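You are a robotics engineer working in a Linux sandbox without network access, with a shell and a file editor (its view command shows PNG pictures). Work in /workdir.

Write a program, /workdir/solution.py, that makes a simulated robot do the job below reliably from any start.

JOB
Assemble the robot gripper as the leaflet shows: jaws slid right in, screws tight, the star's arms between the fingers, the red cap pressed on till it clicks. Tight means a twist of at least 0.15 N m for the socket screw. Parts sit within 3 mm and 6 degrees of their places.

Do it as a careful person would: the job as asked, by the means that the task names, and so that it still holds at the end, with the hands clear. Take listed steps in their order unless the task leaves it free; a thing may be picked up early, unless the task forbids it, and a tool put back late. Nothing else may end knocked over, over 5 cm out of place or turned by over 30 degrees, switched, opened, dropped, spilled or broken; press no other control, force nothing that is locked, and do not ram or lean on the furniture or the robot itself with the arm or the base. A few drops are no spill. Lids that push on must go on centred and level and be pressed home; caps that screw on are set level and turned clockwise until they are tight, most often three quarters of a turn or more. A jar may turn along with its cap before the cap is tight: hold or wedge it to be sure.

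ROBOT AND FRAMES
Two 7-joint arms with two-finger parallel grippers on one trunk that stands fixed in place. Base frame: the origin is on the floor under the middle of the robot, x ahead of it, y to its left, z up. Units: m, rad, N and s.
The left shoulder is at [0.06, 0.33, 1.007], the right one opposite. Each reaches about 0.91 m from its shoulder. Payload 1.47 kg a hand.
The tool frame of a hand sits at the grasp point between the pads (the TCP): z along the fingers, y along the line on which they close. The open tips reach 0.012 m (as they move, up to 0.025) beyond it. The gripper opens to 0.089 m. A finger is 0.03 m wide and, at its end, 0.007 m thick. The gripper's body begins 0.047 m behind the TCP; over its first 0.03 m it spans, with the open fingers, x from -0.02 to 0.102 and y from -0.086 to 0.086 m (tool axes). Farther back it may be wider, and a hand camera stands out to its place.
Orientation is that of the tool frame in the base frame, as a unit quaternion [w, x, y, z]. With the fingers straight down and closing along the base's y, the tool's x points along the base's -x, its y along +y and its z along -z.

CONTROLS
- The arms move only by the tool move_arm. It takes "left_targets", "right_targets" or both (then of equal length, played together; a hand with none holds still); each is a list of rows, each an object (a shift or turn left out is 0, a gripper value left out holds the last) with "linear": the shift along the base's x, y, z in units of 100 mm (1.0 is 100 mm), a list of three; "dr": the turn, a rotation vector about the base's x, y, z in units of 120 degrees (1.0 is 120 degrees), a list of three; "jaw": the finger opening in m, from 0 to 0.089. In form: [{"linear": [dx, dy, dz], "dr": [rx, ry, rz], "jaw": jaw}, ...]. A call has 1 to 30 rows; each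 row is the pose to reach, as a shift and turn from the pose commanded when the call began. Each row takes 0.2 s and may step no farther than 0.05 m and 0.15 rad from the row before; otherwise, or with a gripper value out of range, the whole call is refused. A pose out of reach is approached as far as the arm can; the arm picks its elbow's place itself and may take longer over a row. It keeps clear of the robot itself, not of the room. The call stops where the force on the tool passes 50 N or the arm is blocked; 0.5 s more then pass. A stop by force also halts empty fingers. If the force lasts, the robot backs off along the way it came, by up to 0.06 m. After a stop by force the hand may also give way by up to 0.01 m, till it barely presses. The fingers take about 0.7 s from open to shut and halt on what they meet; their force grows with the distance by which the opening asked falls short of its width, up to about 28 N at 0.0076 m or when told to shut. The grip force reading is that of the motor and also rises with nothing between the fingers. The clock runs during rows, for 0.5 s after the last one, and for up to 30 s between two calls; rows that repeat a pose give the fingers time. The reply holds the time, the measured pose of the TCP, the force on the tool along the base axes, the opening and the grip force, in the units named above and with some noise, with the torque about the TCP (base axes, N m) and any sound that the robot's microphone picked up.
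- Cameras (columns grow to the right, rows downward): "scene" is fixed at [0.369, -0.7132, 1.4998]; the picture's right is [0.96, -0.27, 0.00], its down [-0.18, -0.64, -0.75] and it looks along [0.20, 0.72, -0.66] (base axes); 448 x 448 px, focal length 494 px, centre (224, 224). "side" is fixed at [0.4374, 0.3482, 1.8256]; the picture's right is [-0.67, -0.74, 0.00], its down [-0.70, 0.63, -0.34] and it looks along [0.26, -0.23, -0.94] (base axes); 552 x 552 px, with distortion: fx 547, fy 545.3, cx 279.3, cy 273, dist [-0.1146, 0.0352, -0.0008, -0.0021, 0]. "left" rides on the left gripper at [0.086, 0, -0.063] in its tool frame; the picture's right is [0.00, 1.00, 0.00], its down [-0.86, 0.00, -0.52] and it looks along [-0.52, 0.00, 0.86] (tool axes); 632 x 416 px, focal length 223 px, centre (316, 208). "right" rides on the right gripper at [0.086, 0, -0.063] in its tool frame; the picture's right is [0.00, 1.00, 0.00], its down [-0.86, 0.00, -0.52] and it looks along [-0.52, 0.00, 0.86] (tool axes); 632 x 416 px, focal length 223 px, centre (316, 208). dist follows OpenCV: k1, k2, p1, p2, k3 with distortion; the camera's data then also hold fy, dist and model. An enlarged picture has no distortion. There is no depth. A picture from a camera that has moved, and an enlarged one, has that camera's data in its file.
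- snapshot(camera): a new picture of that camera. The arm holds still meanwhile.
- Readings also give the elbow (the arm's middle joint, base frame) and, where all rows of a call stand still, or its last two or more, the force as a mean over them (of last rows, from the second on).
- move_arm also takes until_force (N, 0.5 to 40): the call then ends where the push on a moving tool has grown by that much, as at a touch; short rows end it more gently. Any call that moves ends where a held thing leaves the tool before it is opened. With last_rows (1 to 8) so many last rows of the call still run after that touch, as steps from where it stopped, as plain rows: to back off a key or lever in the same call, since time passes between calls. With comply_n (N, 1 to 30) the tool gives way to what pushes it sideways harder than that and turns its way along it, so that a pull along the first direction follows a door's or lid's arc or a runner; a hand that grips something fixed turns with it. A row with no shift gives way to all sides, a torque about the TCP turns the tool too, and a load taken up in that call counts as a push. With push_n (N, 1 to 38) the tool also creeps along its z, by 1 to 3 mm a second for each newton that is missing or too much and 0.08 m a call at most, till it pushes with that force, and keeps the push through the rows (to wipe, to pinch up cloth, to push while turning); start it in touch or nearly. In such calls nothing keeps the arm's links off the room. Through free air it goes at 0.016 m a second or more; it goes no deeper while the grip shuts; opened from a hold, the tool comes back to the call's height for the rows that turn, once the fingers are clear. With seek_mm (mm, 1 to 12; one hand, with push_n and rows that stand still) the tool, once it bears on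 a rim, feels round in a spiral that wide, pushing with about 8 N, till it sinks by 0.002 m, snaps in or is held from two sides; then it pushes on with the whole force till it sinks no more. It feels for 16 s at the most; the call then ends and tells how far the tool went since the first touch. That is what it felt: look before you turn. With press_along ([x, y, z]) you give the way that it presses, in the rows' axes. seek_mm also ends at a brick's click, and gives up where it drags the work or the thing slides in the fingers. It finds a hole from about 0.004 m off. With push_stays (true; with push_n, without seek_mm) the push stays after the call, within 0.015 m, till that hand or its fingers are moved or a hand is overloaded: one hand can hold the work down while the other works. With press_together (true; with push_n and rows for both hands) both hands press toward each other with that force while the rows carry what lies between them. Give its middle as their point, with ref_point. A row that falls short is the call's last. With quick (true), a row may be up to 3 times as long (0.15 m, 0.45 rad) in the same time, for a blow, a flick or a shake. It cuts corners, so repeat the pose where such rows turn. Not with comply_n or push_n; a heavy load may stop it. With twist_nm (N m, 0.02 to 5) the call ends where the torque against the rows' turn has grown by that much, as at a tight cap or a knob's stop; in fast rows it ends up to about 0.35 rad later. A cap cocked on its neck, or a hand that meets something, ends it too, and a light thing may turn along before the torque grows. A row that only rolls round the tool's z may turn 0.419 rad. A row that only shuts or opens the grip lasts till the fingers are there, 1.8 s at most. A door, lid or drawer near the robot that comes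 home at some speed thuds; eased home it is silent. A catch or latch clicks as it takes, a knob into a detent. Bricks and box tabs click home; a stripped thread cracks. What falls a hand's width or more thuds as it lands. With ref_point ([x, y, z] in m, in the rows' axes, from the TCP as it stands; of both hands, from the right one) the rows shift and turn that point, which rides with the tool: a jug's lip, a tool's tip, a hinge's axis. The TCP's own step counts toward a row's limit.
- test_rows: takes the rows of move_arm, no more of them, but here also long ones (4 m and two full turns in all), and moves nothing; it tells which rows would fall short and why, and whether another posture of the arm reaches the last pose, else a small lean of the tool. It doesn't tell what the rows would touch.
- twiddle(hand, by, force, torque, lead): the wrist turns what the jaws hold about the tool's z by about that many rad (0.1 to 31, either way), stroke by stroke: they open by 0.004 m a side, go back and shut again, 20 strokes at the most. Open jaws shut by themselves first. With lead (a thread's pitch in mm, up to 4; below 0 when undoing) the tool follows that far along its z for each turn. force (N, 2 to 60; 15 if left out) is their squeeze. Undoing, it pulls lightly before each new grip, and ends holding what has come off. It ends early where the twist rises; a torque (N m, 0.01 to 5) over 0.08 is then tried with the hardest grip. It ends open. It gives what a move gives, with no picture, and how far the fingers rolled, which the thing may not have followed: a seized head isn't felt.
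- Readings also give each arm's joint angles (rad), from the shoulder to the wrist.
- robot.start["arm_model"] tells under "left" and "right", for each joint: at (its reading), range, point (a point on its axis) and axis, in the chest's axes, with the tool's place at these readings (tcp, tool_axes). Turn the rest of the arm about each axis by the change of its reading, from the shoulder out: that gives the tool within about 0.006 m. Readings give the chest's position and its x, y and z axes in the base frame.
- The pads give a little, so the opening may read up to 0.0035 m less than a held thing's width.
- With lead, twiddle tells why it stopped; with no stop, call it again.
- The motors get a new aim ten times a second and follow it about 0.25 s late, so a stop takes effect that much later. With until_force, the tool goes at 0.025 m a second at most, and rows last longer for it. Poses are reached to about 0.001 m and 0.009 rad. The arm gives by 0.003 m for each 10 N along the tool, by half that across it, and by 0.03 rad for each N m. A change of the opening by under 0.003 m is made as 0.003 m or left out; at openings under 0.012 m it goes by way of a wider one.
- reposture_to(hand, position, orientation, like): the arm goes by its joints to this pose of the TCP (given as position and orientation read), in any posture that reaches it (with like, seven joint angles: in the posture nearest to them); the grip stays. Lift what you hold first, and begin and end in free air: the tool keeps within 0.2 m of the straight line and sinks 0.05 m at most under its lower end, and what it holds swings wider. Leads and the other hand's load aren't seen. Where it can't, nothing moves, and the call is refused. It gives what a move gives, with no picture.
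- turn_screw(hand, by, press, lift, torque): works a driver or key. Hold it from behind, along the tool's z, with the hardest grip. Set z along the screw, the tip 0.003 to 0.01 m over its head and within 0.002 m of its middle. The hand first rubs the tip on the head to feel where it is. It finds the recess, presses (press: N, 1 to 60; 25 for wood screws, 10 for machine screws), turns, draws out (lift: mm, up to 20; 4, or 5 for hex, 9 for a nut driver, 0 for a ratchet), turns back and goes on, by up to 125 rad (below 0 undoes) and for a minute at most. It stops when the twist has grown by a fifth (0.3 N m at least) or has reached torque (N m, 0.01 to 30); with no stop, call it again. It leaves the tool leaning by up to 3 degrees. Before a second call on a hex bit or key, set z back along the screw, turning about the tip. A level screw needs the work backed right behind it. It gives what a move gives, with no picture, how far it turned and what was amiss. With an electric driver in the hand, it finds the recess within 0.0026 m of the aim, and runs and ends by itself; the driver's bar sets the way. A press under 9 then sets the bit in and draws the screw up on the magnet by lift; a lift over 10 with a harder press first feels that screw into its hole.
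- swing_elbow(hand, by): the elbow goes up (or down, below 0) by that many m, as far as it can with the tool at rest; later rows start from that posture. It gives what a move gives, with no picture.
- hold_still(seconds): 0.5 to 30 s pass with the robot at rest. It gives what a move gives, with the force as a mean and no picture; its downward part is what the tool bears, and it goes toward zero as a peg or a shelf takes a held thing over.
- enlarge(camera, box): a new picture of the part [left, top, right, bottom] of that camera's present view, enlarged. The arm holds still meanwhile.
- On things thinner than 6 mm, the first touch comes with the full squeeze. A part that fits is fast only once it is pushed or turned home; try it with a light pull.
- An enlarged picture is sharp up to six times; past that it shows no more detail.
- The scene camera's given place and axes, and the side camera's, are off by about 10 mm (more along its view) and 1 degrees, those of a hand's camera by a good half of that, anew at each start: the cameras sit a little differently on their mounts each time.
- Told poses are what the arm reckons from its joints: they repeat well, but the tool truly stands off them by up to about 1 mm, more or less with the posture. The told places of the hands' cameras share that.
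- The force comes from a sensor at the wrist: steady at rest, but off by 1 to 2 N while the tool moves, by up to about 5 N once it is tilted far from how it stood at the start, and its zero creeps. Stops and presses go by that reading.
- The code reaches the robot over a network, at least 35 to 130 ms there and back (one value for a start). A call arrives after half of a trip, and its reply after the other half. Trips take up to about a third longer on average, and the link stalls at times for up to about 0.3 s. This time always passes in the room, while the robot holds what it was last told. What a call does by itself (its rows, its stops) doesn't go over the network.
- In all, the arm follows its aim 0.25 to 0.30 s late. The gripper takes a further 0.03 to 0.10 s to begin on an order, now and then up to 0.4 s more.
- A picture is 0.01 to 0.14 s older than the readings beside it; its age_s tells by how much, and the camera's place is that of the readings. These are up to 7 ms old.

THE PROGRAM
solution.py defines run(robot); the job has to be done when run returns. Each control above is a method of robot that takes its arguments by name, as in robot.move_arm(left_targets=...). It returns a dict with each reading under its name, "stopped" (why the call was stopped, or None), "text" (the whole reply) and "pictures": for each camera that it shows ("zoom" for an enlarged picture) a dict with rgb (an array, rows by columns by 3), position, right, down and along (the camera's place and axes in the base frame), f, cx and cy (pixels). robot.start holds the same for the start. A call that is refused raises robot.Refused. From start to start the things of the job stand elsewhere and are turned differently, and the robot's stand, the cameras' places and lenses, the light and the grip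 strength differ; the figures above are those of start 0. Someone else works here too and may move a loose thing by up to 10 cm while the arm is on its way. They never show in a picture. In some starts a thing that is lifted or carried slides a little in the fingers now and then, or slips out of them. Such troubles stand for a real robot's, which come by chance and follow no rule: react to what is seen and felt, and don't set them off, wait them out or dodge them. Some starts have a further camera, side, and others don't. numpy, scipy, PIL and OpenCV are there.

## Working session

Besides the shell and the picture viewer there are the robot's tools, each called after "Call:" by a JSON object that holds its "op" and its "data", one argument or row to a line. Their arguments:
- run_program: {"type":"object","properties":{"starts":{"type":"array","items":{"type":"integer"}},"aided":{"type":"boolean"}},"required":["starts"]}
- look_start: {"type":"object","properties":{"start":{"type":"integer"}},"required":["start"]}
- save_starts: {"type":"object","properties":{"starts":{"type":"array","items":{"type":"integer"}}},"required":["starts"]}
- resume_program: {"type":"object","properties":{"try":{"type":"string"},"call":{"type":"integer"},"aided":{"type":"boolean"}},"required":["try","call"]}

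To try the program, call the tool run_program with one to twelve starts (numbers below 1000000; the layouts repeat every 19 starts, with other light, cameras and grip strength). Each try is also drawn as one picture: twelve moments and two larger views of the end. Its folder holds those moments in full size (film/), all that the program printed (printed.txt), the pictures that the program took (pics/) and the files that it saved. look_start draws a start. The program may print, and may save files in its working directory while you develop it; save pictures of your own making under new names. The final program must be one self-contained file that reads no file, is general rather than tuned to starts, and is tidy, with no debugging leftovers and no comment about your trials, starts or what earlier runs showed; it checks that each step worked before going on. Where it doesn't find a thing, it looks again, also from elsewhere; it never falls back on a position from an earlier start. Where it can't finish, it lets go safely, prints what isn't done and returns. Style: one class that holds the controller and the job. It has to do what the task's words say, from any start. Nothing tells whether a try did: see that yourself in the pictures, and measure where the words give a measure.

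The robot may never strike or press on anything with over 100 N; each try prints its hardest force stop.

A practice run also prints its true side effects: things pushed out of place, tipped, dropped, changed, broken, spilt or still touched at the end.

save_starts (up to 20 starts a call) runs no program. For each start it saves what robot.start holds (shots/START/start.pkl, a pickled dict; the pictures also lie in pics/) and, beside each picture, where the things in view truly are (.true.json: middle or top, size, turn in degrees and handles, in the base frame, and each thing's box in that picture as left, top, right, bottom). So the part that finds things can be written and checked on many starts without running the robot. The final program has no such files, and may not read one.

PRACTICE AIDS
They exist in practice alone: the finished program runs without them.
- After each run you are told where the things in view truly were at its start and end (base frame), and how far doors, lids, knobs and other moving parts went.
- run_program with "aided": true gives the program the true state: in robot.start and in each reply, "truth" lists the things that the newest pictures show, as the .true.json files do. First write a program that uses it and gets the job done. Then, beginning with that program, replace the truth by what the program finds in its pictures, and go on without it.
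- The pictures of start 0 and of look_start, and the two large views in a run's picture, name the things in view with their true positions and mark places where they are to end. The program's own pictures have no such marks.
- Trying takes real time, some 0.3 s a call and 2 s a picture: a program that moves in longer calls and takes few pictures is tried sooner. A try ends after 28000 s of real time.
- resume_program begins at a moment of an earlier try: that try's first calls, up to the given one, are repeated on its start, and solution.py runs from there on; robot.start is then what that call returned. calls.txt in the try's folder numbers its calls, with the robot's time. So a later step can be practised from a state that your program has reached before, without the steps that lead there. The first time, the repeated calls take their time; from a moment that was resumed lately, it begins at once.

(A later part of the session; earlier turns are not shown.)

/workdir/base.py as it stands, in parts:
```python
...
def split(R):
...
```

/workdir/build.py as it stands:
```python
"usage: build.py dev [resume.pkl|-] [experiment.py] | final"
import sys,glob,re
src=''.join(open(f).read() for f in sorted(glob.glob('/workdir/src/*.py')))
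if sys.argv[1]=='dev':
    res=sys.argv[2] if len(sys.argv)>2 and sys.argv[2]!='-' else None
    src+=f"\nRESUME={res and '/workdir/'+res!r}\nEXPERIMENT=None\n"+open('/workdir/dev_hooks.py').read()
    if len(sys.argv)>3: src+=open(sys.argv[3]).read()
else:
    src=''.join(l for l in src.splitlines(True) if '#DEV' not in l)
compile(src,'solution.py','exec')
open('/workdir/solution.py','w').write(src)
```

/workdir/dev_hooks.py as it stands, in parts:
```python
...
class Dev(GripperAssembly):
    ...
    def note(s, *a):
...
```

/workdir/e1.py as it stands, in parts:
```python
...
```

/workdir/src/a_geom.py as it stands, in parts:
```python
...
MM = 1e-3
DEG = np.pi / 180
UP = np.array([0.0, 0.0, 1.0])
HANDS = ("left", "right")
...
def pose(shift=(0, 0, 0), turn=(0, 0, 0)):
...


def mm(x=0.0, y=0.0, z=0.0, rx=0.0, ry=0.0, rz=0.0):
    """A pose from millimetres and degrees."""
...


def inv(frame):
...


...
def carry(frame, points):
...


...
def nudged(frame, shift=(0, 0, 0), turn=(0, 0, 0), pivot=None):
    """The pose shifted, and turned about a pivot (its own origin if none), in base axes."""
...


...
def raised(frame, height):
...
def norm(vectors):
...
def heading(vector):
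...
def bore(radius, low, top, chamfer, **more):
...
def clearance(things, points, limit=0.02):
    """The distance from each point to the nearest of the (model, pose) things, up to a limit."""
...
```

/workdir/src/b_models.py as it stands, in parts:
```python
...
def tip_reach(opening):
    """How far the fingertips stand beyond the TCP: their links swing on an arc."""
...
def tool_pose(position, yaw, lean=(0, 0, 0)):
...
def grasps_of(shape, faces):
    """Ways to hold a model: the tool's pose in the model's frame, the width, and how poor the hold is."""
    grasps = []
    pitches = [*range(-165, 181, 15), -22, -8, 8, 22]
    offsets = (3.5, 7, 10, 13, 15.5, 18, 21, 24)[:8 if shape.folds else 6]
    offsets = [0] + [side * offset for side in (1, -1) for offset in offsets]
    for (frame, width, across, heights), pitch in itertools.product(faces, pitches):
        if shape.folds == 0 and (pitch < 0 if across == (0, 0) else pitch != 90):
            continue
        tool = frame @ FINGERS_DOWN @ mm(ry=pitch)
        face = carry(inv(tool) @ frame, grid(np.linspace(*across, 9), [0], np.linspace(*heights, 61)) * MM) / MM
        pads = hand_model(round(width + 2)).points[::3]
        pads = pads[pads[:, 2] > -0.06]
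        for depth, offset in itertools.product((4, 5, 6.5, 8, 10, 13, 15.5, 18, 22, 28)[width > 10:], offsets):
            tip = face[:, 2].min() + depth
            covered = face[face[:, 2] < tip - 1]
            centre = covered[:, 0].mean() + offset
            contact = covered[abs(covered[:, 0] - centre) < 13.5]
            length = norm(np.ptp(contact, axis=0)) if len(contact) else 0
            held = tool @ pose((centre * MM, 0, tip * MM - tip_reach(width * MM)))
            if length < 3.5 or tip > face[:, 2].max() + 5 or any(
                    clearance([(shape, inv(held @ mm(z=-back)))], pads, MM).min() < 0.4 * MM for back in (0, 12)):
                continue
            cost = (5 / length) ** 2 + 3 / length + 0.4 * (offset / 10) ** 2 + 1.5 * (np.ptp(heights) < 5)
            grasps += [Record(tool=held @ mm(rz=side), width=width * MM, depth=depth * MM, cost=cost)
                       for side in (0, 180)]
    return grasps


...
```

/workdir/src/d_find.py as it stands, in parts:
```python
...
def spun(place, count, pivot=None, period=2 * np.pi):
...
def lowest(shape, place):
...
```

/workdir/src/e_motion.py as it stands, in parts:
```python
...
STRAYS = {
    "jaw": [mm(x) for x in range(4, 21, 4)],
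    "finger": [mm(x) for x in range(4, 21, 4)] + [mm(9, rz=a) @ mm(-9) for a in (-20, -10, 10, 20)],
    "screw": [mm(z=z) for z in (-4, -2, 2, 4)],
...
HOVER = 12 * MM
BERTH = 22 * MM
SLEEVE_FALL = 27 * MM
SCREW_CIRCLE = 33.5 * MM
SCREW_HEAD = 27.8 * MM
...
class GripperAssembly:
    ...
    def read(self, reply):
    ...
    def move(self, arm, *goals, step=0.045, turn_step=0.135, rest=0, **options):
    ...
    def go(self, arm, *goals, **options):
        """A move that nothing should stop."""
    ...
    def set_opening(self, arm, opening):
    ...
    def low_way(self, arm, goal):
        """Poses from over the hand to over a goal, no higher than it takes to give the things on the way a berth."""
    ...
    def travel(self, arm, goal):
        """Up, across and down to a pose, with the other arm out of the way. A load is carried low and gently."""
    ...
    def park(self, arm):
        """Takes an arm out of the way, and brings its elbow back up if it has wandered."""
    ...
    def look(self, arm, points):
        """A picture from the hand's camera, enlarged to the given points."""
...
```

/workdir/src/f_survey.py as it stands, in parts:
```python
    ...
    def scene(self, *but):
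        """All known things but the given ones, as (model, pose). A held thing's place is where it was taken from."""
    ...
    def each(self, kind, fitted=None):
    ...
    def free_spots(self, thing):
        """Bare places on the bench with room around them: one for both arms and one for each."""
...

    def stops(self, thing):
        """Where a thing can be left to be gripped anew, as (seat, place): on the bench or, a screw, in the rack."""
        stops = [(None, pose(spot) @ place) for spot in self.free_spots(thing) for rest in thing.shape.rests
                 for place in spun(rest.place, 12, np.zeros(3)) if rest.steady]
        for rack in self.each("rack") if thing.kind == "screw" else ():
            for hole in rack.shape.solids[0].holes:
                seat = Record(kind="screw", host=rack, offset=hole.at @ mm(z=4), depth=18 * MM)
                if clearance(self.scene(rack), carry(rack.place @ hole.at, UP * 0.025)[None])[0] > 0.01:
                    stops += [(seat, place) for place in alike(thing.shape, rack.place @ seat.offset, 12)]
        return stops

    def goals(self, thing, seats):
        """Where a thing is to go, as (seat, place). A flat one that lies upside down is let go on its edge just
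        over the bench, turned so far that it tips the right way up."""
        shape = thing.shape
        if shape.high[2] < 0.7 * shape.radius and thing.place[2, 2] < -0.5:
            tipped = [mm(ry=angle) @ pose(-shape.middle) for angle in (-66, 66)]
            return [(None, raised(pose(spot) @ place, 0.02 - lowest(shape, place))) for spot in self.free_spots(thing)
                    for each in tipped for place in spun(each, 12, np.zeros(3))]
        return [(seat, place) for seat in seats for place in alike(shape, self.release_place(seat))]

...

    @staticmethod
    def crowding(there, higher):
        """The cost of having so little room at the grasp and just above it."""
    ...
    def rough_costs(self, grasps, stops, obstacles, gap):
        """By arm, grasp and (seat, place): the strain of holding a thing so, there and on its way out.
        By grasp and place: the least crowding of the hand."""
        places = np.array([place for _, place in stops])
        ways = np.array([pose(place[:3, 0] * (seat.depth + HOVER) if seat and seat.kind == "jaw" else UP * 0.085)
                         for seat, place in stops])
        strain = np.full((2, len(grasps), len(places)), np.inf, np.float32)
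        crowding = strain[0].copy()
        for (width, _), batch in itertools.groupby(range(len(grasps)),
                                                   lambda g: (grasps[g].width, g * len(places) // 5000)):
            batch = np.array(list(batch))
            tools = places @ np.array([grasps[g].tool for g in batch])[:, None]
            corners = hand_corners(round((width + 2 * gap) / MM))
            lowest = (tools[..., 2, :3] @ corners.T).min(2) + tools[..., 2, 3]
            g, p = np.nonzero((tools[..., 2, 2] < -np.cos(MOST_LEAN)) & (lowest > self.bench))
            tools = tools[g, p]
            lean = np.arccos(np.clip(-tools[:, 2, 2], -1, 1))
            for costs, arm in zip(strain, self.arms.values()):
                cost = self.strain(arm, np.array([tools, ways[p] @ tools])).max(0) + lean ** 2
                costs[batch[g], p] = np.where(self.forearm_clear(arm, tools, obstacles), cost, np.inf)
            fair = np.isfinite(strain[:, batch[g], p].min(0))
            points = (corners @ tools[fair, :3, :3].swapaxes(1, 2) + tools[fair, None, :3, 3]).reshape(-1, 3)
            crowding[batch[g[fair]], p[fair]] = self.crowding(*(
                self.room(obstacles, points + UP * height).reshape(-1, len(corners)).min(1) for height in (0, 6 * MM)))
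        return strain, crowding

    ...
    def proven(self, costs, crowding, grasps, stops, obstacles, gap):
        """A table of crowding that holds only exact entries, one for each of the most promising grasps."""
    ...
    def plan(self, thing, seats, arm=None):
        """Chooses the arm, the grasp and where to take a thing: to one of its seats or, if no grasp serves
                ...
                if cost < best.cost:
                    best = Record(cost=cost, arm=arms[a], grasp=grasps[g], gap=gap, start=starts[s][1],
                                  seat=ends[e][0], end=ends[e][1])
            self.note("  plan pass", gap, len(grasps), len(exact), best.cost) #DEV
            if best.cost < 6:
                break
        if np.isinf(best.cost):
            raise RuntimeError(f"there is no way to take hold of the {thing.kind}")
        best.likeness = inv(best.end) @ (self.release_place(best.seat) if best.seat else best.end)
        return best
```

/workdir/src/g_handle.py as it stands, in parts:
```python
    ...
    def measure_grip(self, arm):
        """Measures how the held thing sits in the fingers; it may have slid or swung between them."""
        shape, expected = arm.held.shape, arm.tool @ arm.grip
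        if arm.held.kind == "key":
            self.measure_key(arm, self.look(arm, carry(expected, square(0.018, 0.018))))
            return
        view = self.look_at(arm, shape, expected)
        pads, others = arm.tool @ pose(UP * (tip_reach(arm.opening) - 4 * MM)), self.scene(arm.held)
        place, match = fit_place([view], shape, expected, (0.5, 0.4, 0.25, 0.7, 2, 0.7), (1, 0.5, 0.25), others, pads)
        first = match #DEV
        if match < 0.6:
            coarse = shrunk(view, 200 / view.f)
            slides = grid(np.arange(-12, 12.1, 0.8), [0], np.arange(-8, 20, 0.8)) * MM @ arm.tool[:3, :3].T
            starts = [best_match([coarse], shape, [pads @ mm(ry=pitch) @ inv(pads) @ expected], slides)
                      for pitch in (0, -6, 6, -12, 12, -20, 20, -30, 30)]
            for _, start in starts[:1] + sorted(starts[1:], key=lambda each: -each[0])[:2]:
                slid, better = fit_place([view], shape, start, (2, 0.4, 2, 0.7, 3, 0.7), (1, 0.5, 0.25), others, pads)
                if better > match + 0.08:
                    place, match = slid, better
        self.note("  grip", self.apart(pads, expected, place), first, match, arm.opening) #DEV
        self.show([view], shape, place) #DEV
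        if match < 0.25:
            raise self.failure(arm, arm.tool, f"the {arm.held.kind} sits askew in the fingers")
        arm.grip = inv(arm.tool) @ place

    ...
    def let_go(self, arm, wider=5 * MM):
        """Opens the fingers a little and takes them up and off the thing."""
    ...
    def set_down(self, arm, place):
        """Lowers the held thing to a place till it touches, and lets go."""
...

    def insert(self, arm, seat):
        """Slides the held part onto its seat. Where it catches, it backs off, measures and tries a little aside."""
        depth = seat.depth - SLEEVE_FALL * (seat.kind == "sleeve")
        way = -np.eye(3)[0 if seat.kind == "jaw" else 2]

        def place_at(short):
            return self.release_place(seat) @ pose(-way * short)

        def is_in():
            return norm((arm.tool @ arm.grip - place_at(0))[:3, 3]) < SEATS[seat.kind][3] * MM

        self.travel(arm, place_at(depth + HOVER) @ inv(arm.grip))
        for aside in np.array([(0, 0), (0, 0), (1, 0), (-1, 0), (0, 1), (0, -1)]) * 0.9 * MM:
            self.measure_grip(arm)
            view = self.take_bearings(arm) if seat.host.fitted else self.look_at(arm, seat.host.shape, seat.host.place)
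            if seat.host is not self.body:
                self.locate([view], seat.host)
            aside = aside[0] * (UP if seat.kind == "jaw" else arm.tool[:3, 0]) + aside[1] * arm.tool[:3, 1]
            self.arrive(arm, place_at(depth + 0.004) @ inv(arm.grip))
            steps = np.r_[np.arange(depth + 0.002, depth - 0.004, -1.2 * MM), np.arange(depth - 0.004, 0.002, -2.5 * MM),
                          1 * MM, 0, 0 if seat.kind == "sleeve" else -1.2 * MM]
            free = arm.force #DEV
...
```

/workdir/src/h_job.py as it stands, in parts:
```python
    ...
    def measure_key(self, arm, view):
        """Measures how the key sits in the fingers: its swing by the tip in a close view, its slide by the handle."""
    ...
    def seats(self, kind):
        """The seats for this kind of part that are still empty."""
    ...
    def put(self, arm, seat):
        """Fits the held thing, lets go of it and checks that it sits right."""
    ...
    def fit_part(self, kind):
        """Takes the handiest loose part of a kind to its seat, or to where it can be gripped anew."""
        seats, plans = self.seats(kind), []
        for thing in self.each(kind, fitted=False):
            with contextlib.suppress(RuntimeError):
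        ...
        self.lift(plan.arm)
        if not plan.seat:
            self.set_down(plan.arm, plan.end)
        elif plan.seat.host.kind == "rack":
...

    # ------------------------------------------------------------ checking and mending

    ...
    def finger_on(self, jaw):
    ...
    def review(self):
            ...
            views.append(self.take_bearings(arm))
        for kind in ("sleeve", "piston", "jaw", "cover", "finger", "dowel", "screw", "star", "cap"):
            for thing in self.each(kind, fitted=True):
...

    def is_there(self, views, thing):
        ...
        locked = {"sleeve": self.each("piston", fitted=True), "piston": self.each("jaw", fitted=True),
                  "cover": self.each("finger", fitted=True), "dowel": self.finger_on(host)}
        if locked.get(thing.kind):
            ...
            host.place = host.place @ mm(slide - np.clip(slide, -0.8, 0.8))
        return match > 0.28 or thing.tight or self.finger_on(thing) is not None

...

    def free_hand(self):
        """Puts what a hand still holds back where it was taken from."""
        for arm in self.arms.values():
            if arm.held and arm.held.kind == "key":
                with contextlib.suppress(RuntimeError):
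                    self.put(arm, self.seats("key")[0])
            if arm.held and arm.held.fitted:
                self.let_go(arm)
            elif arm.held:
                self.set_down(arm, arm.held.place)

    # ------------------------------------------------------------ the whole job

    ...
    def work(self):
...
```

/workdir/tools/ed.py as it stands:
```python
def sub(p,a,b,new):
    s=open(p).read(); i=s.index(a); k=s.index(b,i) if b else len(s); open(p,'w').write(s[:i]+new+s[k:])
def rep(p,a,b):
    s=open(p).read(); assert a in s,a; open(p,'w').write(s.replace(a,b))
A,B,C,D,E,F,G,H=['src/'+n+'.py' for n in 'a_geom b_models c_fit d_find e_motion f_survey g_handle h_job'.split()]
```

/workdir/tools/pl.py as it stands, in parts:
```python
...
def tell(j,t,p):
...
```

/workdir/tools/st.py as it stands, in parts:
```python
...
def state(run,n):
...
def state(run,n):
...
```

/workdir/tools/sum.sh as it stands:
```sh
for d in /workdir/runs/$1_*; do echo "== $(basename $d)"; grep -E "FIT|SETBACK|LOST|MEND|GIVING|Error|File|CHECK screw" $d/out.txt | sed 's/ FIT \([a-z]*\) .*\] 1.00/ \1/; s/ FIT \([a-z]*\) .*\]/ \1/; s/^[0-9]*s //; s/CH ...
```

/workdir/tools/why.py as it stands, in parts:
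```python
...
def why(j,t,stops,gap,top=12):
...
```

```bash
cd /workdir && cat > /tmp/e.py <<'EOF'
exec(open('tools/ed.py').read())
sub(F,"    def stops(self","    def goals(",'''    def stops(self, thing):
        """Where a thing can be left to be gripped anew, as (seat, place): on the bench, a screw also in the rack
        and the key, turned any way, in its holder."""
        stops = [(None, pose(spot) @ place) for spot in self.free_spots(thing) for rest in thing.shape.rests
                 for place in spun(rest.place, 12, np.zeros(3)) if rest.steady]
        for host in self.each({"screw": "rack", "key": "holder"}.get(thing.kind)):
            top = host.shape.high[2]
            for hole in host.shape.solids[0].holes:
                if clearance(self.scene(host, thing), carry(host.place @ hole.at, UP * [[top + 3 * MM]]))[0] > 0.01:
                    stops += [(Record(kind=thing.kind, host=host, offset=offset, depth=top - 4 * MM), host.place @ offset)
                              for offset in spun(hole.at @ mm(z=4), 12)]
        return stops

''')
sub(F,"        ways = np.array([pose(place","        strain = np.full","""        ways = np.array([pose((place[:3, 0] if seat and seat.kind == "jaw" else UP)
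                              * max(seat.depth + HOVER if seat else 0.085, 0.05)) for seat, place in stops])
""")
rep(F,"        best.likeness = inv(best.end) @ (self.release_place(best.seat) if best.seat else best.end)\n",
"        best.final = any(best.seat is seat for seat in seats)\n        best.likeness = inv(best.end) @ (self.release_place(best.seat) if best.final else best.end)\n")
rep(B,"-22, -8, 8, 22]","-22, -11, -7, 7, 11, 22]")
sub(H,"        if not plan.seat:\n            self.set_down","    # ------------------------------------------------------------ checking","""        if plan.final:
            self.put(plan.arm, plan.seat)
        else:
            self.leave(plan.arm, plan.seat, plan.end)

""")
sub(G,"    @staticmethod\n    def release_place","    def insert",'''    def leave(self, arm, seat, place):
        """Leaves the held thing at a stop."""
        if seat:
            self.insert(arm, seat)
            self.let_go(arm)
        else:
            self.set_down(arm, place)

    def put_aside(self, arm):
        """Leaves the held thing at the stop that suits the way it now sits in the fingers."""
        stops, obstacles = self.stops(arm.held), self.scene(arm.held)
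        grasps = [Record(tool=inv(arm.grip), width=arm.opening, depth=0)]
        strain, crowding = self.rough_costs(grasps, stops, obstacles, 2.5 * MM)
        costs = strain[HANDS.index(arm.name)]
        costs = costs + self.proven(costs, crowding, grasps, stops, obstacles, 2.5 * MM)
        if np.isfinite(costs.min()):
            self.leave(arm, *stops[costs.argmin()])

    def lay_down(self, arm):
        """Lowers the held thing onto a free spot, however it hangs in the fingers, and lets go."""
        spot = self.free_spots(arm.held)[1 + HANDS.index(arm.name)]
        tool = tool_pose(spot, heading(spot - arm.shoulder) + np.pi)
        tool = raised(tool, max(tip_reach(arm.opening), spot[2] - lowest(arm.held.shape, tool @ arm.grip)))
        self.travel(arm, raised(tool, 0.04))
        self.move(arm, raised(tool, -0.02), step=2 * MM, until_force=3)
        self.let_go(arm, 20 * MM)

    def release_place(self, seat):
        """Where a part is let go: on its seat, but for the sleeve, which the fingers can't follow into the bore.
        A screw has play enough to lean a little toward the robot, which helps to reach a far seat."""
        place = raised(seat.host.place @ seat.offset, {"sleeve": SLEEVE_FALL, "jaw": 0.5 * MM}.get(seat.kind, 0))
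        if seat.kind != "screw":
            return place
        away = min(norm((place[:3, 3] - arm.shoulder)[:2]) for arm in self.arms.values())
        return nudged(place, turn=(0, np.interp(away, (0.66, 0.7), (0, -3 * DEG)), 0), pivot=carry(place, UP * 0.01))

''')
rep(G,"""        for aside in np.array([(0, 0), (0, 0), (1, 0), (-1, 0), (0, 1), (0, -1)]) * 0.9 * MM:
""","""        for aside in SIDESTEPS + SLEEVE_AIM * (seat.kind == "sleeve"):
""")
rep(E,"SLEEVE_FALL = 27 * MM\n","SIDESTEPS = np.array([(0, 0), (0, 0), (-1, 0), (0, 1), (0, -1), (1, 0), (-0.7, 0.7), (-0.7, -0.7)]) * 0.8 * MM\nSLEEVE_AIM = np.array([-0.7, 0]) * MM\nSLEEVE_FALL = 27 * MM\n")
sub(H,"    def free_hand(","    # ------------------------------------------------------------ the whole job",'''    def free_hand(self):
        """Gets rid of what the working hand still holds, in the best way that is left."""
        arm = self.arms[self.working]
        for way in (self.let_go,) if arm.held and arm.held.fitted else (self.put_aside, self.lay_down):
            if arm.held:
                with contextlib.suppress(RuntimeError):
                    way(arm)
        if arm.held:
            raise RuntimeError(f"the {arm.held.kind} can't be put down")

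''')
rep(H,'("sleeve", "piston", "jaw", "cover", "finger", "dowel", "screw", "star", "cap")','("sleeve", "piston", "finger", "jaw", "cover", "dowel", "screw", "star", "cap")')
rep(H,'''"cover": self.each("finger", fitted=True), "dowel": self.finger_on(host)}''','''"cover": self.each("finger", fitted=True), "jaw": self.finger_on(thing), "dowel": self.finger_on(host)}''')
rep(H," or thing.tight or self.finger_on(thing) is not None"," or thing.tight")
rep(E,'''"jaw": [mm(x) for x in range(4, 21, 4)]''','''"jaw": [mm(x) for x in (-8, -4, 4, 8, 12, 16, 20)]''')
rep(E,'''"finger": [mm(x) for x in range(4, 21, 4)]''','''"finger": [mm(x) for x in (-8, -4, 4, 8, 12, 16, 20)]''')
EOF
python3 /tmp/e.py; python3 build.py dev; cat > t1.py <<'EOF'
exec(open('tools/why.py').read().split("\nif __name__")[0])
for run,n,kind in (('029_start8',729,'key'),('029_start13',981,'key'),('029_start4',485,'screw'),('029_start7',518,'screw')):
    j=state(run,n); t=j.each(kind,False)[0]
    for _ in range(5):
        t0=time.time(); p=j.plan(t,j.seats(kind)); tell(j,t,p); print(p.end[:3,3],time.time()-t0); t.place=p.end
        if p.final: break
EOF
python3 t1.py | grep -v "plan pass"
```

```text
state 729
 -> right cost 4.8 hold 0.40 depth 8.0 width 6 gap 5.0 lean 26(cam 0.4) 60(cam -0.9) strain 0.25 0.74 crowd 0.13 0.10 to holder [0. 0. 1.]
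[ 0.665 -0.275  0.745] 8.053677320480347
state 981
 -> right cost 5.6 hold 0.42 depth 10.0 width 76 gap 4.0 lean 4(cam 0.1) 4(cam 0.1) strain 0.03 0.23 crowd 0.10 0.10 to None [0.  1.  0.1]
[0.444 0.076 0.743] 18.809582471847534
 -> right cost 5.0 hold 0.69 depth 6.5 width 6 gap 5.0 lean 26(cam 0.4) 60(cam -0.9) strain 0.22 0.68 crowd 0.40 0.13 to holder [0. 0. 1.]
[ 0.665 -0.426  0.745] 0.2709825038909912
state 485
 -> right cost 4.0 hold 1.61 depth 8.0 width 13 gap 5.0 lean 7(cam 0.1) 9(cam 0.1) strain 0.16 0.16 crowd 0.43 1.08 to finger [-0.  0.  1.]
[0.694 0.022 0.835] 3.5574638843536377
state 518
 -> right cost 3.4 hold 1.82 depth 6.5 width 13 gap 5.0 lean 0(cam -0.0) 3(cam 0.0) strain 0.08 0.18 crowd 0.27 0.52 to finger [-0. -0.  1.]
[ 0.694 -0.023  0.836] 3.6760854721069336
```

```bash
cd /workdir && cat > /tmp/e.py <<'EOF'
exec(open('tools/ed.py').read())
rep(G,'''        if arm.held.kind == "key":
            self.measure_key(arm, self.look(arm, carry(expected''','''        if arm.held.kind == "key" and arm.opening > 0.05 and arm.grip[2, 2] < -0.8:
            self.measure_key(arm, self.look(arm, carry(expected''')
EOF
python3 /tmp/e.py; cat > inject.py <<'EOF'
def inject(j, wanted):
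    travel = j.travel; rng = np.random.default_rng(int(j.reply['left_position'][0] * 1e4))
    def patched(arm, goal):
        if arm.held and wanted(arm.held.kind):
            if j.working != arm.name: j.park(j.arms[j.working])
            way = j.low_way(arm, goal); k = rng.integers(len(way)); j.go(arm, *way[:k + 1], step=0.022)
            j.note('INJECT', arm.held.kind, k / len(way), (arm.tool @ arm.grip)[:3, 3])
            lost, arm.held = arm.held, None
            j.set_opening(arm, arm.opening + 8 * MM)
            raise RuntimeError(f'injected drop of the {lost.kind}')
        travel(arm, goal)
    j.travel = patched
EOF
cat inject.py > e1.py; cat >> e1.py <<'EOF'
def EXPERIMENT(j):
    todo = {'key', 'star', 'cap', 'cover', 'piston'}
    def wanted(kind):
        if kind not in todo or (kind in ('cover', 'piston') and j.body.place[0, 3] > 0.69) or (kind == 'key' and not all(s.tight for s in j.each('screw'))): return False
        todo.remove(kind); return True
    inject(j, wanted); j.work()
EOF
sed -i 's/FIT|SETBACK/FIT|INJECT|SETBACK/' tools/sum.sh; python3 build.py dev - e1.py; rm -rf runs/00* runs/01*
```

```text
(no output)
```

Call:
{"op": "run_program", "data": {
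  "starts": [4,7,5,16,17,18]
}}

```text
start 4: the program ran to its end; ended at 2950 s after 1389 calls; force stops 0; side effects: none; picture: runs/030_start4/film.png
truly, at the start (base frame, m): bronze guide sleeve middle [0.757, 0.412, 0.752], turned -26.0 degrees; piston middle [0.831, 0.175, 0.796], turned -164.0 degrees; blue chip cover middle [0.565, 0.072, 0.748], turned 90.0 degrees; black base jaw middle [0.615, 0.221, 0.755], turned -30.0 degrees; dowel pin middle [0.736, -0.34, 0.751], turned -102.0 degrees; aluminium finger middle [0.73, 0.183, 0.771], turned 121.0 degrees; black base jaw middle [0.552, 0.295, 0.755], turned 107.0 degrees; dowel pin middle [0.739, -0.171, 0.751], turned -67.0 degrees; aluminium finger middle [0.773, 0.312, 0.771], turned -162.0 degrees; black base jaw middle [0.57, 0.415, 0.755], turned -126.0 degrees; dowel pin middle [0.492, 0.089, 0.751], turned 72.0 degrees; aluminium finger middle [0.718, 0.301, 0.771], turned -105.0 degrees; brass pusher star middle [0.714, -0.322, 0.747], turned -56.0 degrees; socket screw middle [0.615, -0.155, 0.758], turned -90.0 degrees; socket screw middle [0.615, -0.195, 0.758], turned -90.0 degrees; socket screw middle [0.615, -0.235, 0.758], turned -90.0 degrees
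truly, at the end (base frame, m): bronze guide sleeve middle [0.71, 0.05, 0.792], turned -52.0 degrees; piston middle [0.71, 0.05, 0.835], turned 146.0 degrees; blue chip cover middle [0.71, 0.05, 0.832], turned -135.0 degrees; black base jaw middle [0.691, 0.017, 0.821], turned -121.0 degrees; dowel pin middle [0.763, 0.049, 0.836], turned -32.0 degrees; aluminium finger middle [0.688, 0.013, 0.868], turned -120.0 degrees; black base jaw middle [0.749, 0.05, 0.821], turned -1.0 degrees; dowel pin middle [0.684, 0.005, 0.836], turned -84.0 degrees; aluminium finger middle [0.688, 0.089, 0.868], turned 119.0 degrees; black base jaw middle [0.69, 0.084, 0.821], turned 119.0 degrees; dowel pin middle [0.683, 0.097, 0.836], turned 79.0 degrees; aluminium finger middle [0.754, 0.05, 0.868], turned -2.0 degrees; brass pusher star middle [0.714, -0.322, 0.747], turned -56.0 degrees; socket screw middle [0.744, 0.05, 0.847], turned 142.0 degrees; socket screw middle [0.693, 0.08, 0.844], turned -20.0 degrees; socket screw middle [0.694, 0.021, 0.844], turned 128.0 degrees
Setback: the key can't be turned as it is held
Setback: the key can't be turned as it is held
Setback: there is no way to reach the screws with the key
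Setback: there is no way to reach the screws with the key
Setback: there is no way to reach the screws with the key
Setback: there is no way to reach the screws with the key
Setback: there is no way to reach the screws with the key
Setback: there is no way to reach the screws with the key
Not done: tighten the screws, put the star in place, put the cap in place, check the assembly

start 7: the program ran to its end; ended at 4364 s after 1903 calls; force stops 1, the hardest at 50 N; side effects: none; picture: runs/030_start7/film.png
truly, at the start (base frame, m): bronze guide sleeve middle [0.581, -0.009, 0.752], turned 73.0 degrees; piston middle [0.828, 0.218, 0.796], turned 16.0 degrees; blue chip cover middle [0.84, 0.05, 0.748], turned -2.0 degrees; black base jaw middle [0.596, 0.126, 0.755], turned -10.0 degrees; dowel pin middle [0.538, -0.309, 0.751], turned -124.0 degrees; aluminium finger middle [0.729, 0.123, 0.771], turned 11.0 degrees; black base jaw middle [0.59, 0.204, 0.755], turned 143.0 degrees; dowel pin middle [0.497, -0.101, 0.751], turned 97.0 degrees; aluminium finger middle [0.746, 0.232, 0.771], turned 100.0 degrees; black base jaw middle [0.626, 0.299, 0.755], turned -105.0 degrees; dowel pin middle [0.76, -0.296, 0.751], turned -64.0 degrees; aluminium finger middle [0.71, 0.339, 0.771], turned -120.0 degrees; brass pusher star middle [0.701, -0.406, 0.747], turned -92.0 degrees; socket screw middle [0.615, -0.255, 0.758], turned -90.0 degrees; socket screw middle [0.615, -0.295, 0.758], turned -90.0 degrees; socket screw middle [0.615, -0.335, 0.758], turned -90.0 degrees
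truly, at the end (base frame, m): bronze guide sleeve middle [0.71, -0.051, 0.792], turned -48.0 degrees; piston middle [0.71, -0.05, 0.835], turned -20.0 degrees; blue chip cover middle [0.71, -0.051, 0.832], turned -70.0 degrees; black base jaw middle [0.69, -0.084, 0.821], turned -120.0 degrees; dowel pin middle [0.684, -0.004, 0.836], turned 39.0 degrees; aluminium finger middle [0.754, -0.05, 0.868], turned -1.0 degrees; black base jaw middle [0.748, -0.05, 0.821], turned -1.0 degrees; dowel pin middle [0.683, -0.097, 0.836], turned 89.0 degrees; aluminium finger middle [0.688, -0.012, 0.868], turned 119.0 degrees; black base jaw middle [0.691, -0.017, 0.821], turned 119.0 degrees; dowel pin middle [0.763, -0.05, 0.836], turned -11.0 degrees; aluminium finger middle [0.688, -0.089, 0.868], turned -121.0 degrees; brass pusher star middle [0.717, -0.039, 0.875], turned 150.0 degrees; socket screw middle [0.743, -0.05, 0.844], turned 111.0 degrees; socket screw middle [0.692, -0.08, 0.844], turned 42.0 degrees; socket screw middle [0.693, -0.021, 0.844], turned -67.0 degrees
Setback: injected drop of the key
Setback: the key does not go in
Setback: the key does not go in
Setback: the key is not where it was
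Setback: the key is not where it was
Setback: the key is not where it was
Setback: the right hand met something
Setback: injected drop of the star
Setback: injected drop of the cap
Setback: there is no way to take hold of the cap
Setback: there is no way to take hold of the cap
Setback: there is no way to take hold of the cap
Setback: there is no way to take hold of the cap
Setback: there is no way to take hold of the cap
Not done: put the cap in place, check the assembly

start 5: the program ran to its end; ended at 4241 s after 1753 calls; force stops 0; side effects: gripper key was dropped, not set down; gripper star was dropped, not set down; gripper piston was dropped, not set down; picture: runs/030_start5/film.png
truly, at the start (base frame, m): bronze guide sleeve middle [0.589, 0.022, 0.752], turned -10.0 degrees; piston middle [0.562, 0.166, 0.796], turned 78.0 degrees; blue chip cover middle [0.555, -0.188, 0.748], turned 154.0 degrees; black base jaw middle [0.375, 0.152, 0.755], turned 133.0 degrees; dowel pin middle [0.42, -0.339, 0.751], turned 56.0 degrees; aluminium finger middle [0.467, 0.194, 0.771], turned 23.0 degrees; black base jaw middle [0.315, 0.273, 0.755], turned 41.0 degrees; dowel pin middle [0.536, -0.376, 0.751], turned -71.0 degrees; aluminium finger middle [0.514, 0.25, 0.771], turned 99.0 degrees; black base jaw middle [0.31, 0.344, 0.755], turned -139.0 degrees; dowel pin middle [0.368, -0.134, 0.751], turned -117.0 degrees; aluminium finger middle [0.483, 0.309, 0.771], turned -95.0 degrees; brass pusher star middle [0.417, -0.382, 0.747], turned -68.0 degrees; socket screw middle [0.365, -0.205, 0.758], turned -90.0 degrees; socket screw middle [0.365, -0.245, 0.758], turned -90.0 degrees; socket screw middle [0.365, -0.285, 0.758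], turned -90.0 degrees
truly, at the end (base frame, m): bronze guide sleeve middle [0.46, -0.001, 0.792], turned -4.0 degrees; piston middle [0.46, 0.0, 0.835], turned -64.0 degrees; blue chip cover middle [0.46, -0.001, 0.832], turned 40.0 degrees; black base jaw middle [0.44, 0.034, 0.821], turned 120.0 degrees; aluminium finger middle [0.504, 0.0, 0.868], turned -1.0 degrees; black base jaw middle [0.498, 0.0, 0.821], turned -1.0 degrees; aluminium finger middle [0.437, 0.038, 0.868], turned 117.0 degrees; black base jaw middle [0.441, -0.034, 0.821], turned -120.0 degrees; dowel pin middle [0.434, -0.046, 0.836], turned -125.0 degrees; aluminium finger middle [0.438, -0.038, 0.868], turned -120.0 degrees; brass pusher star middle [0.51, -0.147, 0.747], turned 4.0 degrees; socket screw middle [0.443, -0.029, 0.844], turned 5.0 degrees; socket screw middle [0.443, 0.03, 0.844], turned 99.0 degrees; socket screw middle [0.493, 0.0, 0.844], turned -5.0 degrees; red retaining cap middle [0.444, -0.228, 0.748], turned -102.0 degrees
Setback: the sleeve slipped out of the fingers
Setback: injected drop of the piston
Setback: no piston is in sight and within reach
Setback: no piston is in sight and within reach
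Setback: the cover slipped out of the fingers
Setback: the screw sits askew in the fingers
Setback: injected drop of the key
Setback: the key does not go in
Setback: the key does not go in
Setback: the key does not go in
Setback: the key is not where it was
Setback: the key does not go in
Setback: the right arm falls short of its goal
Setback: the right arm falls short of its goal
Setback: the right arm falls short of its goal
Setback: injected drop of the star
Setback: no star is in sight and within reach
Setback: no star is in sight and within reach
Not done: put the star in place, put the cap in place, check the assembly

start 16: the program ran to its end; ended at 1863 s after 663 calls; force stops 0; side effects: none; picture: runs/030_start16/film.png
truly, at the start (base frame, m): bronze guide sleeve middle [0.388, 0.252, 0.752], turned 164.0 degrees; piston middle [0.441, -0.041, 0.796], turned 68.0 degrees; blue chip cover middle [0.51, -0.499, 0.748], turned 2.0 degrees; black base jaw middle [0.477, 0.022, 0.755], turned -13.0 degrees; dowel pin middle [0.635, -0.412, 0.751], turned 41.0 degrees; aluminium finger middle [0.547, -0.014, 0.771], turned -34.0 degrees; black base jaw middle [0.46, 0.119, 0.755], turned 151.0 degrees; dowel pin middle [0.565, -0.405, 0.751], turned 78.0 degrees; aluminium finger middle [0.633, 0.021, 0.771], turned 88.0 degrees; black base jaw middle [0.558, 0.264, 0.755], turned -152.0 degrees; dowel pin middle [0.446, -0.482, 0.751], turned 142.0 degrees; aluminium finger middle [0.547, 0.15, 0.771], turned 135.0 degrees; brass pusher star middle [0.619, -0.543, 0.747], turned -101.0 degrees; socket screw middle [0.465, -0.355, 0.758], turned -90.0 degrees; socket screw middle [0.465, -0.395, 0.758], turned -90.0 degrees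; socket screw middle [0.465, -0.435, 0.758], turned -90.0 degrees
truly, at the end (base frame, m): bronze guide sleeve middle [0.56, -0.15, 0.792], turned -174.0 degrees; piston middle [0.561, -0.151, 0.835], turned 143.0 degrees; blue chip cover middle [0.561, -0.151, 0.832], turned -88.0 degrees; black base jaw middle [0.599, -0.151, 0.821], turned 0.0 degrees; dowel pin middle [0.635, -0.412, 0.751], turned 41.0 degrees; aluminium finger middle [0.547, -0.014, 0.771], turned -34.0 degrees; black base jaw middle [0.541, -0.184, 0.821], turned -120.0 degrees; dowel pin middle [0.613, -0.151, 0.836], turned 138.0 degrees; aluminium finger middle [0.633, 0.021, 0.771], turned 88.0 degrees; black base jaw middle [0.541, -0.117, 0.821], turned 120.0 degrees; dowel pin middle [0.534, -0.105, 0.836], turned -121.0 degrees; aluminium finger middle [0.547, 0.15, 0.771], turned 135.0 degrees; brass pusher star middle [0.619, -0.543, 0.747], turned -101.0 degrees; socket screw middle [0.465, -0.355, 0.758], turned -90.0 degrees; socket screw middle [0.465, -0.395, 0.758], turned -90.0 degrees; socket screw middle [0.465, -0.435, 0.758], turned -90.0 degrees
Setback: the sleeve slipped out of the fingers
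Setback: the sleeve is not where it was
Setback: injected drop of the piston
Setback: injected drop of the cover
Setback: the dowel is not where it was
Setback: the dowel is not where it was
Setback: the dowel is not where it was
Setback: the dowel is not where it was
Setback: the dowel is not where it was
Setback: the dowel is not where it was
Not done: put the dowel in place, put the finger in place, put the screw in place, tighten the screws, put the star in place, put the cap in place, check the assembly

start 17: the program ran to its end; ended at 2586 s after 1081 calls; force stops 0; side effects: none; picture: runs/030_start17/film.png
truly, at the start (base frame, m): bronze guide sleeve middle [0.616, 0.28, 0.752], turned -81.0 degrees; piston middle [0.438, 0.065, 0.796], turned -11.0 degrees; blue chip cover middle [0.497, -0.173, 0.748], turned -92.0 degrees; black base jaw middle [0.432, 0.146, 0.755], turned -6.0 degrees; dowel pin middle [0.426, -0.404, 0.751], turned -35.0 degrees; aluminium finger middle [0.658, 0.099, 0.771], turned -20.0 degrees; black base jaw middle [0.449, 0.212, 0.755], turned 147.0 degrees; dowel pin middle [0.504, -0.416, 0.751], turned -41.0 degrees; aluminium finger middle [0.581, 0.214, 0.771], turned 129.0 degrees; black base jaw middle [0.486, 0.286, 0.755], turned -86.0 degrees; dowel pin middle [0.597, -0.486, 0.751], turned -89.0 degrees; aluminium finger middle [0.549, 0.309, 0.771], turned -121.0 degrees; brass pusher star middle [0.561, -0.378, 0.747], turned 86.0 degrees; socket screw middle [0.465, -0.255, 0.758], turned -90.0 degrees; socket screw middle [0.465, -0.295, 0.758], turned -90.0 degrees; socket screw middle [0.465, -0.335, 0.758], turned -90.0 degrees
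truly, at the end (base frame, m): bronze guide sleeve middle [0.561, -0.05, 0.792], turned -104.0 degrees; piston middle [0.56, -0.05, 0.835], turned -27.0 degrees; blue chip cover middle [0.56, -0.05, 0.832], turned -128.0 degrees; black base jaw middle [0.598, -0.05, 0.821], turned 0.0 degrees; dowel pin middle [0.533, -0.095, 0.836], turned -98.0 degrees; aluminium finger middle [0.604, -0.051, 0.868], turned 0.0 degrees; black base jaw middle [0.541, -0.017, 0.821], turned 119.0 degrees; dowel pin middle [0.533, -0.004, 0.836], turned 38.0 degrees; aluminium finger middle [0.538, -0.012, 0.868], turned 119.0 degrees; black base jaw middle [0.541, -0.083, 0.821], turned -120.0 degrees; dowel pin middle [0.613, -0.051, 0.836], turned -45.0 degrees; aluminium finger middle [0.538, -0.087, 0.868], turned -119.0 degrees; brass pusher star middle [0.561, -0.378, 0.747], turned 86.0 degrees; socket screw middle [0.543, -0.079, 0.844], turned 47.0 degrees; socket screw middle [0.594, -0.05, 0.844], turned -13.0 degrees; socket screw middle [0.543, -0.021, 0.844], turned -29.0 degrees
Setback: injected drop of the piston
Setback: the jaw slipped out of the fingers
Setback: injected drop of the cover
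Setback: injected drop of the key
Setback: no key is in sight and within reach
Setback: no key is in sight and within reach
Setback: no key is in sight and within reach
Setback: no key is in sight and within reach
Setback: no key is in sight and within reach
Not done: put the key in place, put the star in place, put the cap in place, check the assembly

start 18: the program ran to its end; ended at 735 s after 281 calls; force stops 0; side effects: none; picture: runs/030_start18/film.png
truly, at the start (base frame, m): bronze guide sleeve middle [0.77, 0.151, 0.752], turned -27.0 degrees; piston middle [0.688, 0.153, 0.796], turned -32.0 degrees; blue chip cover middle [0.757, -0.057, 0.748], turned 18.0 degrees; black base jaw middle [0.532, 0.067, 0.755], turned 64.0 degrees; dowel pin middle [0.664, -0.183, 0.751], turned -126.0 degrees; aluminium finger middle [0.751, 0.022, 0.771], turned -68.0 degrees; black base jaw middle [0.442, 0.081, 0.755], turned 87.0 degrees; dowel pin middle [0.455, -0.147, 0.751], turned -72.0 degrees; aluminium finger middle [0.638, 0.081, 0.771], turned 129.0 degrees; black base jaw middle [0.526, 0.293, 0.755], turned -85.0 degrees; dowel pin middle [0.509, -0.218, 0.751], turned -70.0 degrees; aluminium finger middle [0.603, 0.165, 0.771], turned -83.0 degrees; brass pusher star middle [0.589, -0.422, 0.747], turned -88.0 degrees; socket screw middle [0.515, -0.305, 0.758], turned -90.0 degrees; socket screw middle [0.515, -0.345, 0.758], turned -90.0 degrees; socket screw middle [0.515, -0.385, 0.758], turned -90.0 degrees
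truly, at the end (base frame, m): bronze guide sleeve middle [0.61, -0.1, 0.815], turned -61.0 degrees; piston middle [0.573, 0.22, 0.796], turned 79.0 degrees; blue chip cover middle [0.757, -0.057, 0.748], turned 18.0 degrees; black base jaw middle [0.532, 0.067, 0.755], turned 64.0 degrees; dowel pin middle [0.664, -0.183, 0.751], turned -126.0 degrees; aluminium finger middle [0.751, 0.022, 0.771], turned -68.0 degrees; black base jaw middle [0.442, 0.081, 0.755], turned 87.0 degrees; dowel pin middle [0.455, -0.147, 0.751], turned -72.0 degrees; aluminium finger middle [0.622, 0.129, 0.771], turned 176.0 degrees; black base jaw middle [0.523, 0.292, 0.755], turned -80.0 degrees; dowel pin middle [0.509, -0.218, 0.751], turned -70.0 degrees; aluminium finger middle [0.603, 0.165, 0.771], turned -83.0 degrees; brass pusher star middle [0.589, -0.422, 0.747], turned -88.0 degrees; socket screw middle [0.515, -0.305, 0.758], turned -90.0 degrees; socket screw middle [0.515, -0.345, 0.758], turned -90.0 degrees; socket screw middle [0.515, -0.385, 0.758], turned -90.0 degrees
Setback: injected drop of the piston
Setback: no piston is in sight and within reach
Setback: the piston slipped out of the fingers
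Setback: no sleeve is in sight and within reach
Setback: no sleeve is in sight and within reach
Setback: no sleeve is in sight and within reach
Not done: put the sleeve in place, put the piston in place, put the jaw in place, put the cover in place, put the dowel in place, put the finger in place, put the screw in place, tighten the screws, put the star in place, put the cap in place, check the assembly
```

```bash
cd /workdir; ls runs | tail -7; sh tools/sum.sh 030 1500
```

```text
029_start9
030_start16
030_start17
030_start18
030_start4
030_start5
030_start7
== 030_start16
#60 sleeve;#73 SETBACK the sleeve slipped out of the fingers ;#106 sleeve;#113 SETBACK the sleeve is not where it was ;#147 sleeve;#166 piston;#177 INJECT piston 0.15 [0.461 -0.059 0.812];#178 SETBACK injected drop of the piston ;#226 piston -0.16;#242 piston -0.16;#260 piston;#278 jaw;#296 jaw;#315 jaw;#334 cover;#346 INJECT cover 0.56 [0.539 -0.298 0.817];#347 SETBACK injected drop of the cover ;#383 cover;#402 dowel;#420 dowel;#440 dowel;#447 SETBACK the dowel is not where it was ;#478 dowel;#487 SETBACK the dowel is not where it was ;#528 dowel;#535 SETBACK the dowel is not where it was ;#567 dowel;#575 SETBACK the dowel is not where it was ;#611 dowel;#618 SETBACK the dowel is not where it was ;#655 dowel;#662 SETBACK the dowel is not where it was ;

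== 030_start17
#68 sleeve;#88 piston;#99 INJECT piston 0.0714 [0.447 0.057 0.771];#100 SETBACK injected drop of the piston ;#143 piston;#161 jaw;#179 jaw;#198 jaw;#210 SETBACK the jaw slipped out of the fingers ;#254 jaw;#273 cover;#284 INJECT cover 0.13 [0.506 -0.155 0.846];#285 SETBACK injected drop of the cover ;#332 cover;#352 dowel;#372 dowel;#391 dowel;#409 finger;#428 finger;#446 finger;#465 screw;#484 screw;#509 screw;#686 T;#805 T;#911 T;#912 INJECT key 0.24 [0.611 -0.119 0.891];#913 SETBACK injected drop of the key ;#945 SETBACK no key is in sight and within reach ;#976 SETBACK no key is in sight and within reach ;#1012 SETBACK no key is in sight and within reach ;#1044 SETBACK no key is in sight and within reach ;#1080 SETBACK no key is in sight and within reach ;

== 030_start18
#55 sleeve;#79 piston;#90 INJECT piston 0.60 [0.639 -0.007 0.851];#91 SETBACK injected drop of the piston ;#130 SETBACK no piston is in sight and within reach ;#170 piston -0.16;#182 SETBACK the piston slipped out of the fingers ;#188   LOST sleeve;#217 SETBACK no sleeve is in sight and within reach ;#247 SETBACK no sleeve is in sight and within reach ;#280 SETBACK no sleeve is in sight and within reach ;

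== 030_start4
#53 sleeve;#72 piston;#90 jaw;#108 jaw;#126 jaw;#146 cover;#177 dowel;#195 dowel;#220 dowel;#239 finger;#258 finger;#276 finger;#292 finger;#313 screw;#332 screw;#354 screw;#370 screw;#565 T;#884 T;#947 T;#996 SETBACK the key can't be turned as it is held ;#1038 key;#1172 SETBACK the key can't be turned as it is held ;#1212 key;#1232 SETBACK there is no way to reach the screws with the key ;#1263 SETBACK there is no way to reach the screws with the key ;#1295 SETBACK there is no way to reach the screws with the key ;#1326 SETBACK there is no way to reach the screws with the key ;#1357 SETBACK there is no way to reach the screws with the key ;#1388 SETBACK there is no way to reach the screws with the key ;

== 030_start5
#55 sleeve;#68 SETBACK the sleeve slipped out of the fingers ;#93 sleeve;#112 piston;#124 INJECT piston 0.53 [0.503 0.072 0.851];#125 SETBACK injected drop of the piston ;#162 SETBACK no piston is in sight and within reach ;#199 SETBACK no piston is in sight and within reach ;#241 piston -0.20;#257 piston -0.16;#276 jaw;#295 jaw;#313 jaw;#332 cover;#345 SETBACK the cover slipped out of the fingers ;#377 cover;#397 dowel;#416 dowel;#435 dowel;#454 finger;#472 finger;#490 finger;#509 screw;#529 screw;#550 SETBACK the screw sits askew in the fingers ;#622 screw;#649 screw 0.39;#780 T;#887 T;#988 T;#989 INJECT key 0.23 [0.510 -0.066 0.892];#990 SETBACK injected drop of the key ;#1023 key 0.0620;#1040 key 0.0622;#1099 SETBACK the key does not go in ;#1184 key 0.0620;#1236 SETBACK the key does not go in ;#1314 key 0.0620;#1366 SETBACK the key does not go in ;#1445 key 0.0620;#1464 key;#1469 SETBACK the key is not where it was ;#1501 key 0.0620;#1554 SETBACK the key does not go in ;#1595 key -0.99;#1611 key 0.0670;#1634 SETBACK the right arm falls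 short of its goal ;#1636 SETBACK the right arm falls short of its goal ;#1644 SETBACK the right arm falls short of its goal ;#1677 star;#1689 INJECT star 0.72 [0.449 -0.095 0.923];#1690 SETBACK injected drop of the star ;#1721 SETBACK no star is in sight and within reach ;#1752 SETBACK no star is in sight and within reach ;

== 030_start7
#66 sleeve;#84 piston;#103 jaw;#121 jaw;#140 jaw;#157 jaw;#176 cover;#196 dowel;#215 dowel;#234 dowel;#253 finger;#272 finger;#291 finger;#311 screw;#330 screw;#349 screw;#789 T;#957 T;#1132 T;#1133 INJECT key 0.62 [0.771 -0.240 0.821];#1134 SETBACK injected drop of the key ;#1166 key 0.0620;#1184 key 0.0660;#1236 SETBACK the key does not go in ;#1277 key 0.0620;#1329 SETBACK the key does not go in ;#1412 key -1.00;#1429 key -0.92;#1438 SETBACK the key is not where it was ;#1469 key -0.99;#1478 SETBACK the key is not where it was ;#1510 key -0.99;#1519 SETBACK the key is not where it was ;#1550 key -0.99;#1557 SETBACK the right hand met something ;#1588 key -0.99;#1606 key 0.0646;#1625 key;#1645 star;#1656 INJECT star 0.22 [0.712 -0.326 0.782];#1657 SETBACK injected drop of the star ;#1688 star;#1708 cap;#1719 INJECT cap 0.33 [0.690 -0.216 0.832];#1720 SETBACK injected drop of the cap ;#1751 cap;#1756 SETBACK there is no way to take hold of the cap ;#1787 cap;#1793 SETBACK there is no way to take hold of the cap ;#1824 cap;#1829 SETBACK there is no way to take hold of the cap ;#1860 cap;#1865 SETBACK there is no way to take hold of the cap ;#1896 cap;#1902 SETBACK there is no way to take hold of the cap ;
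```

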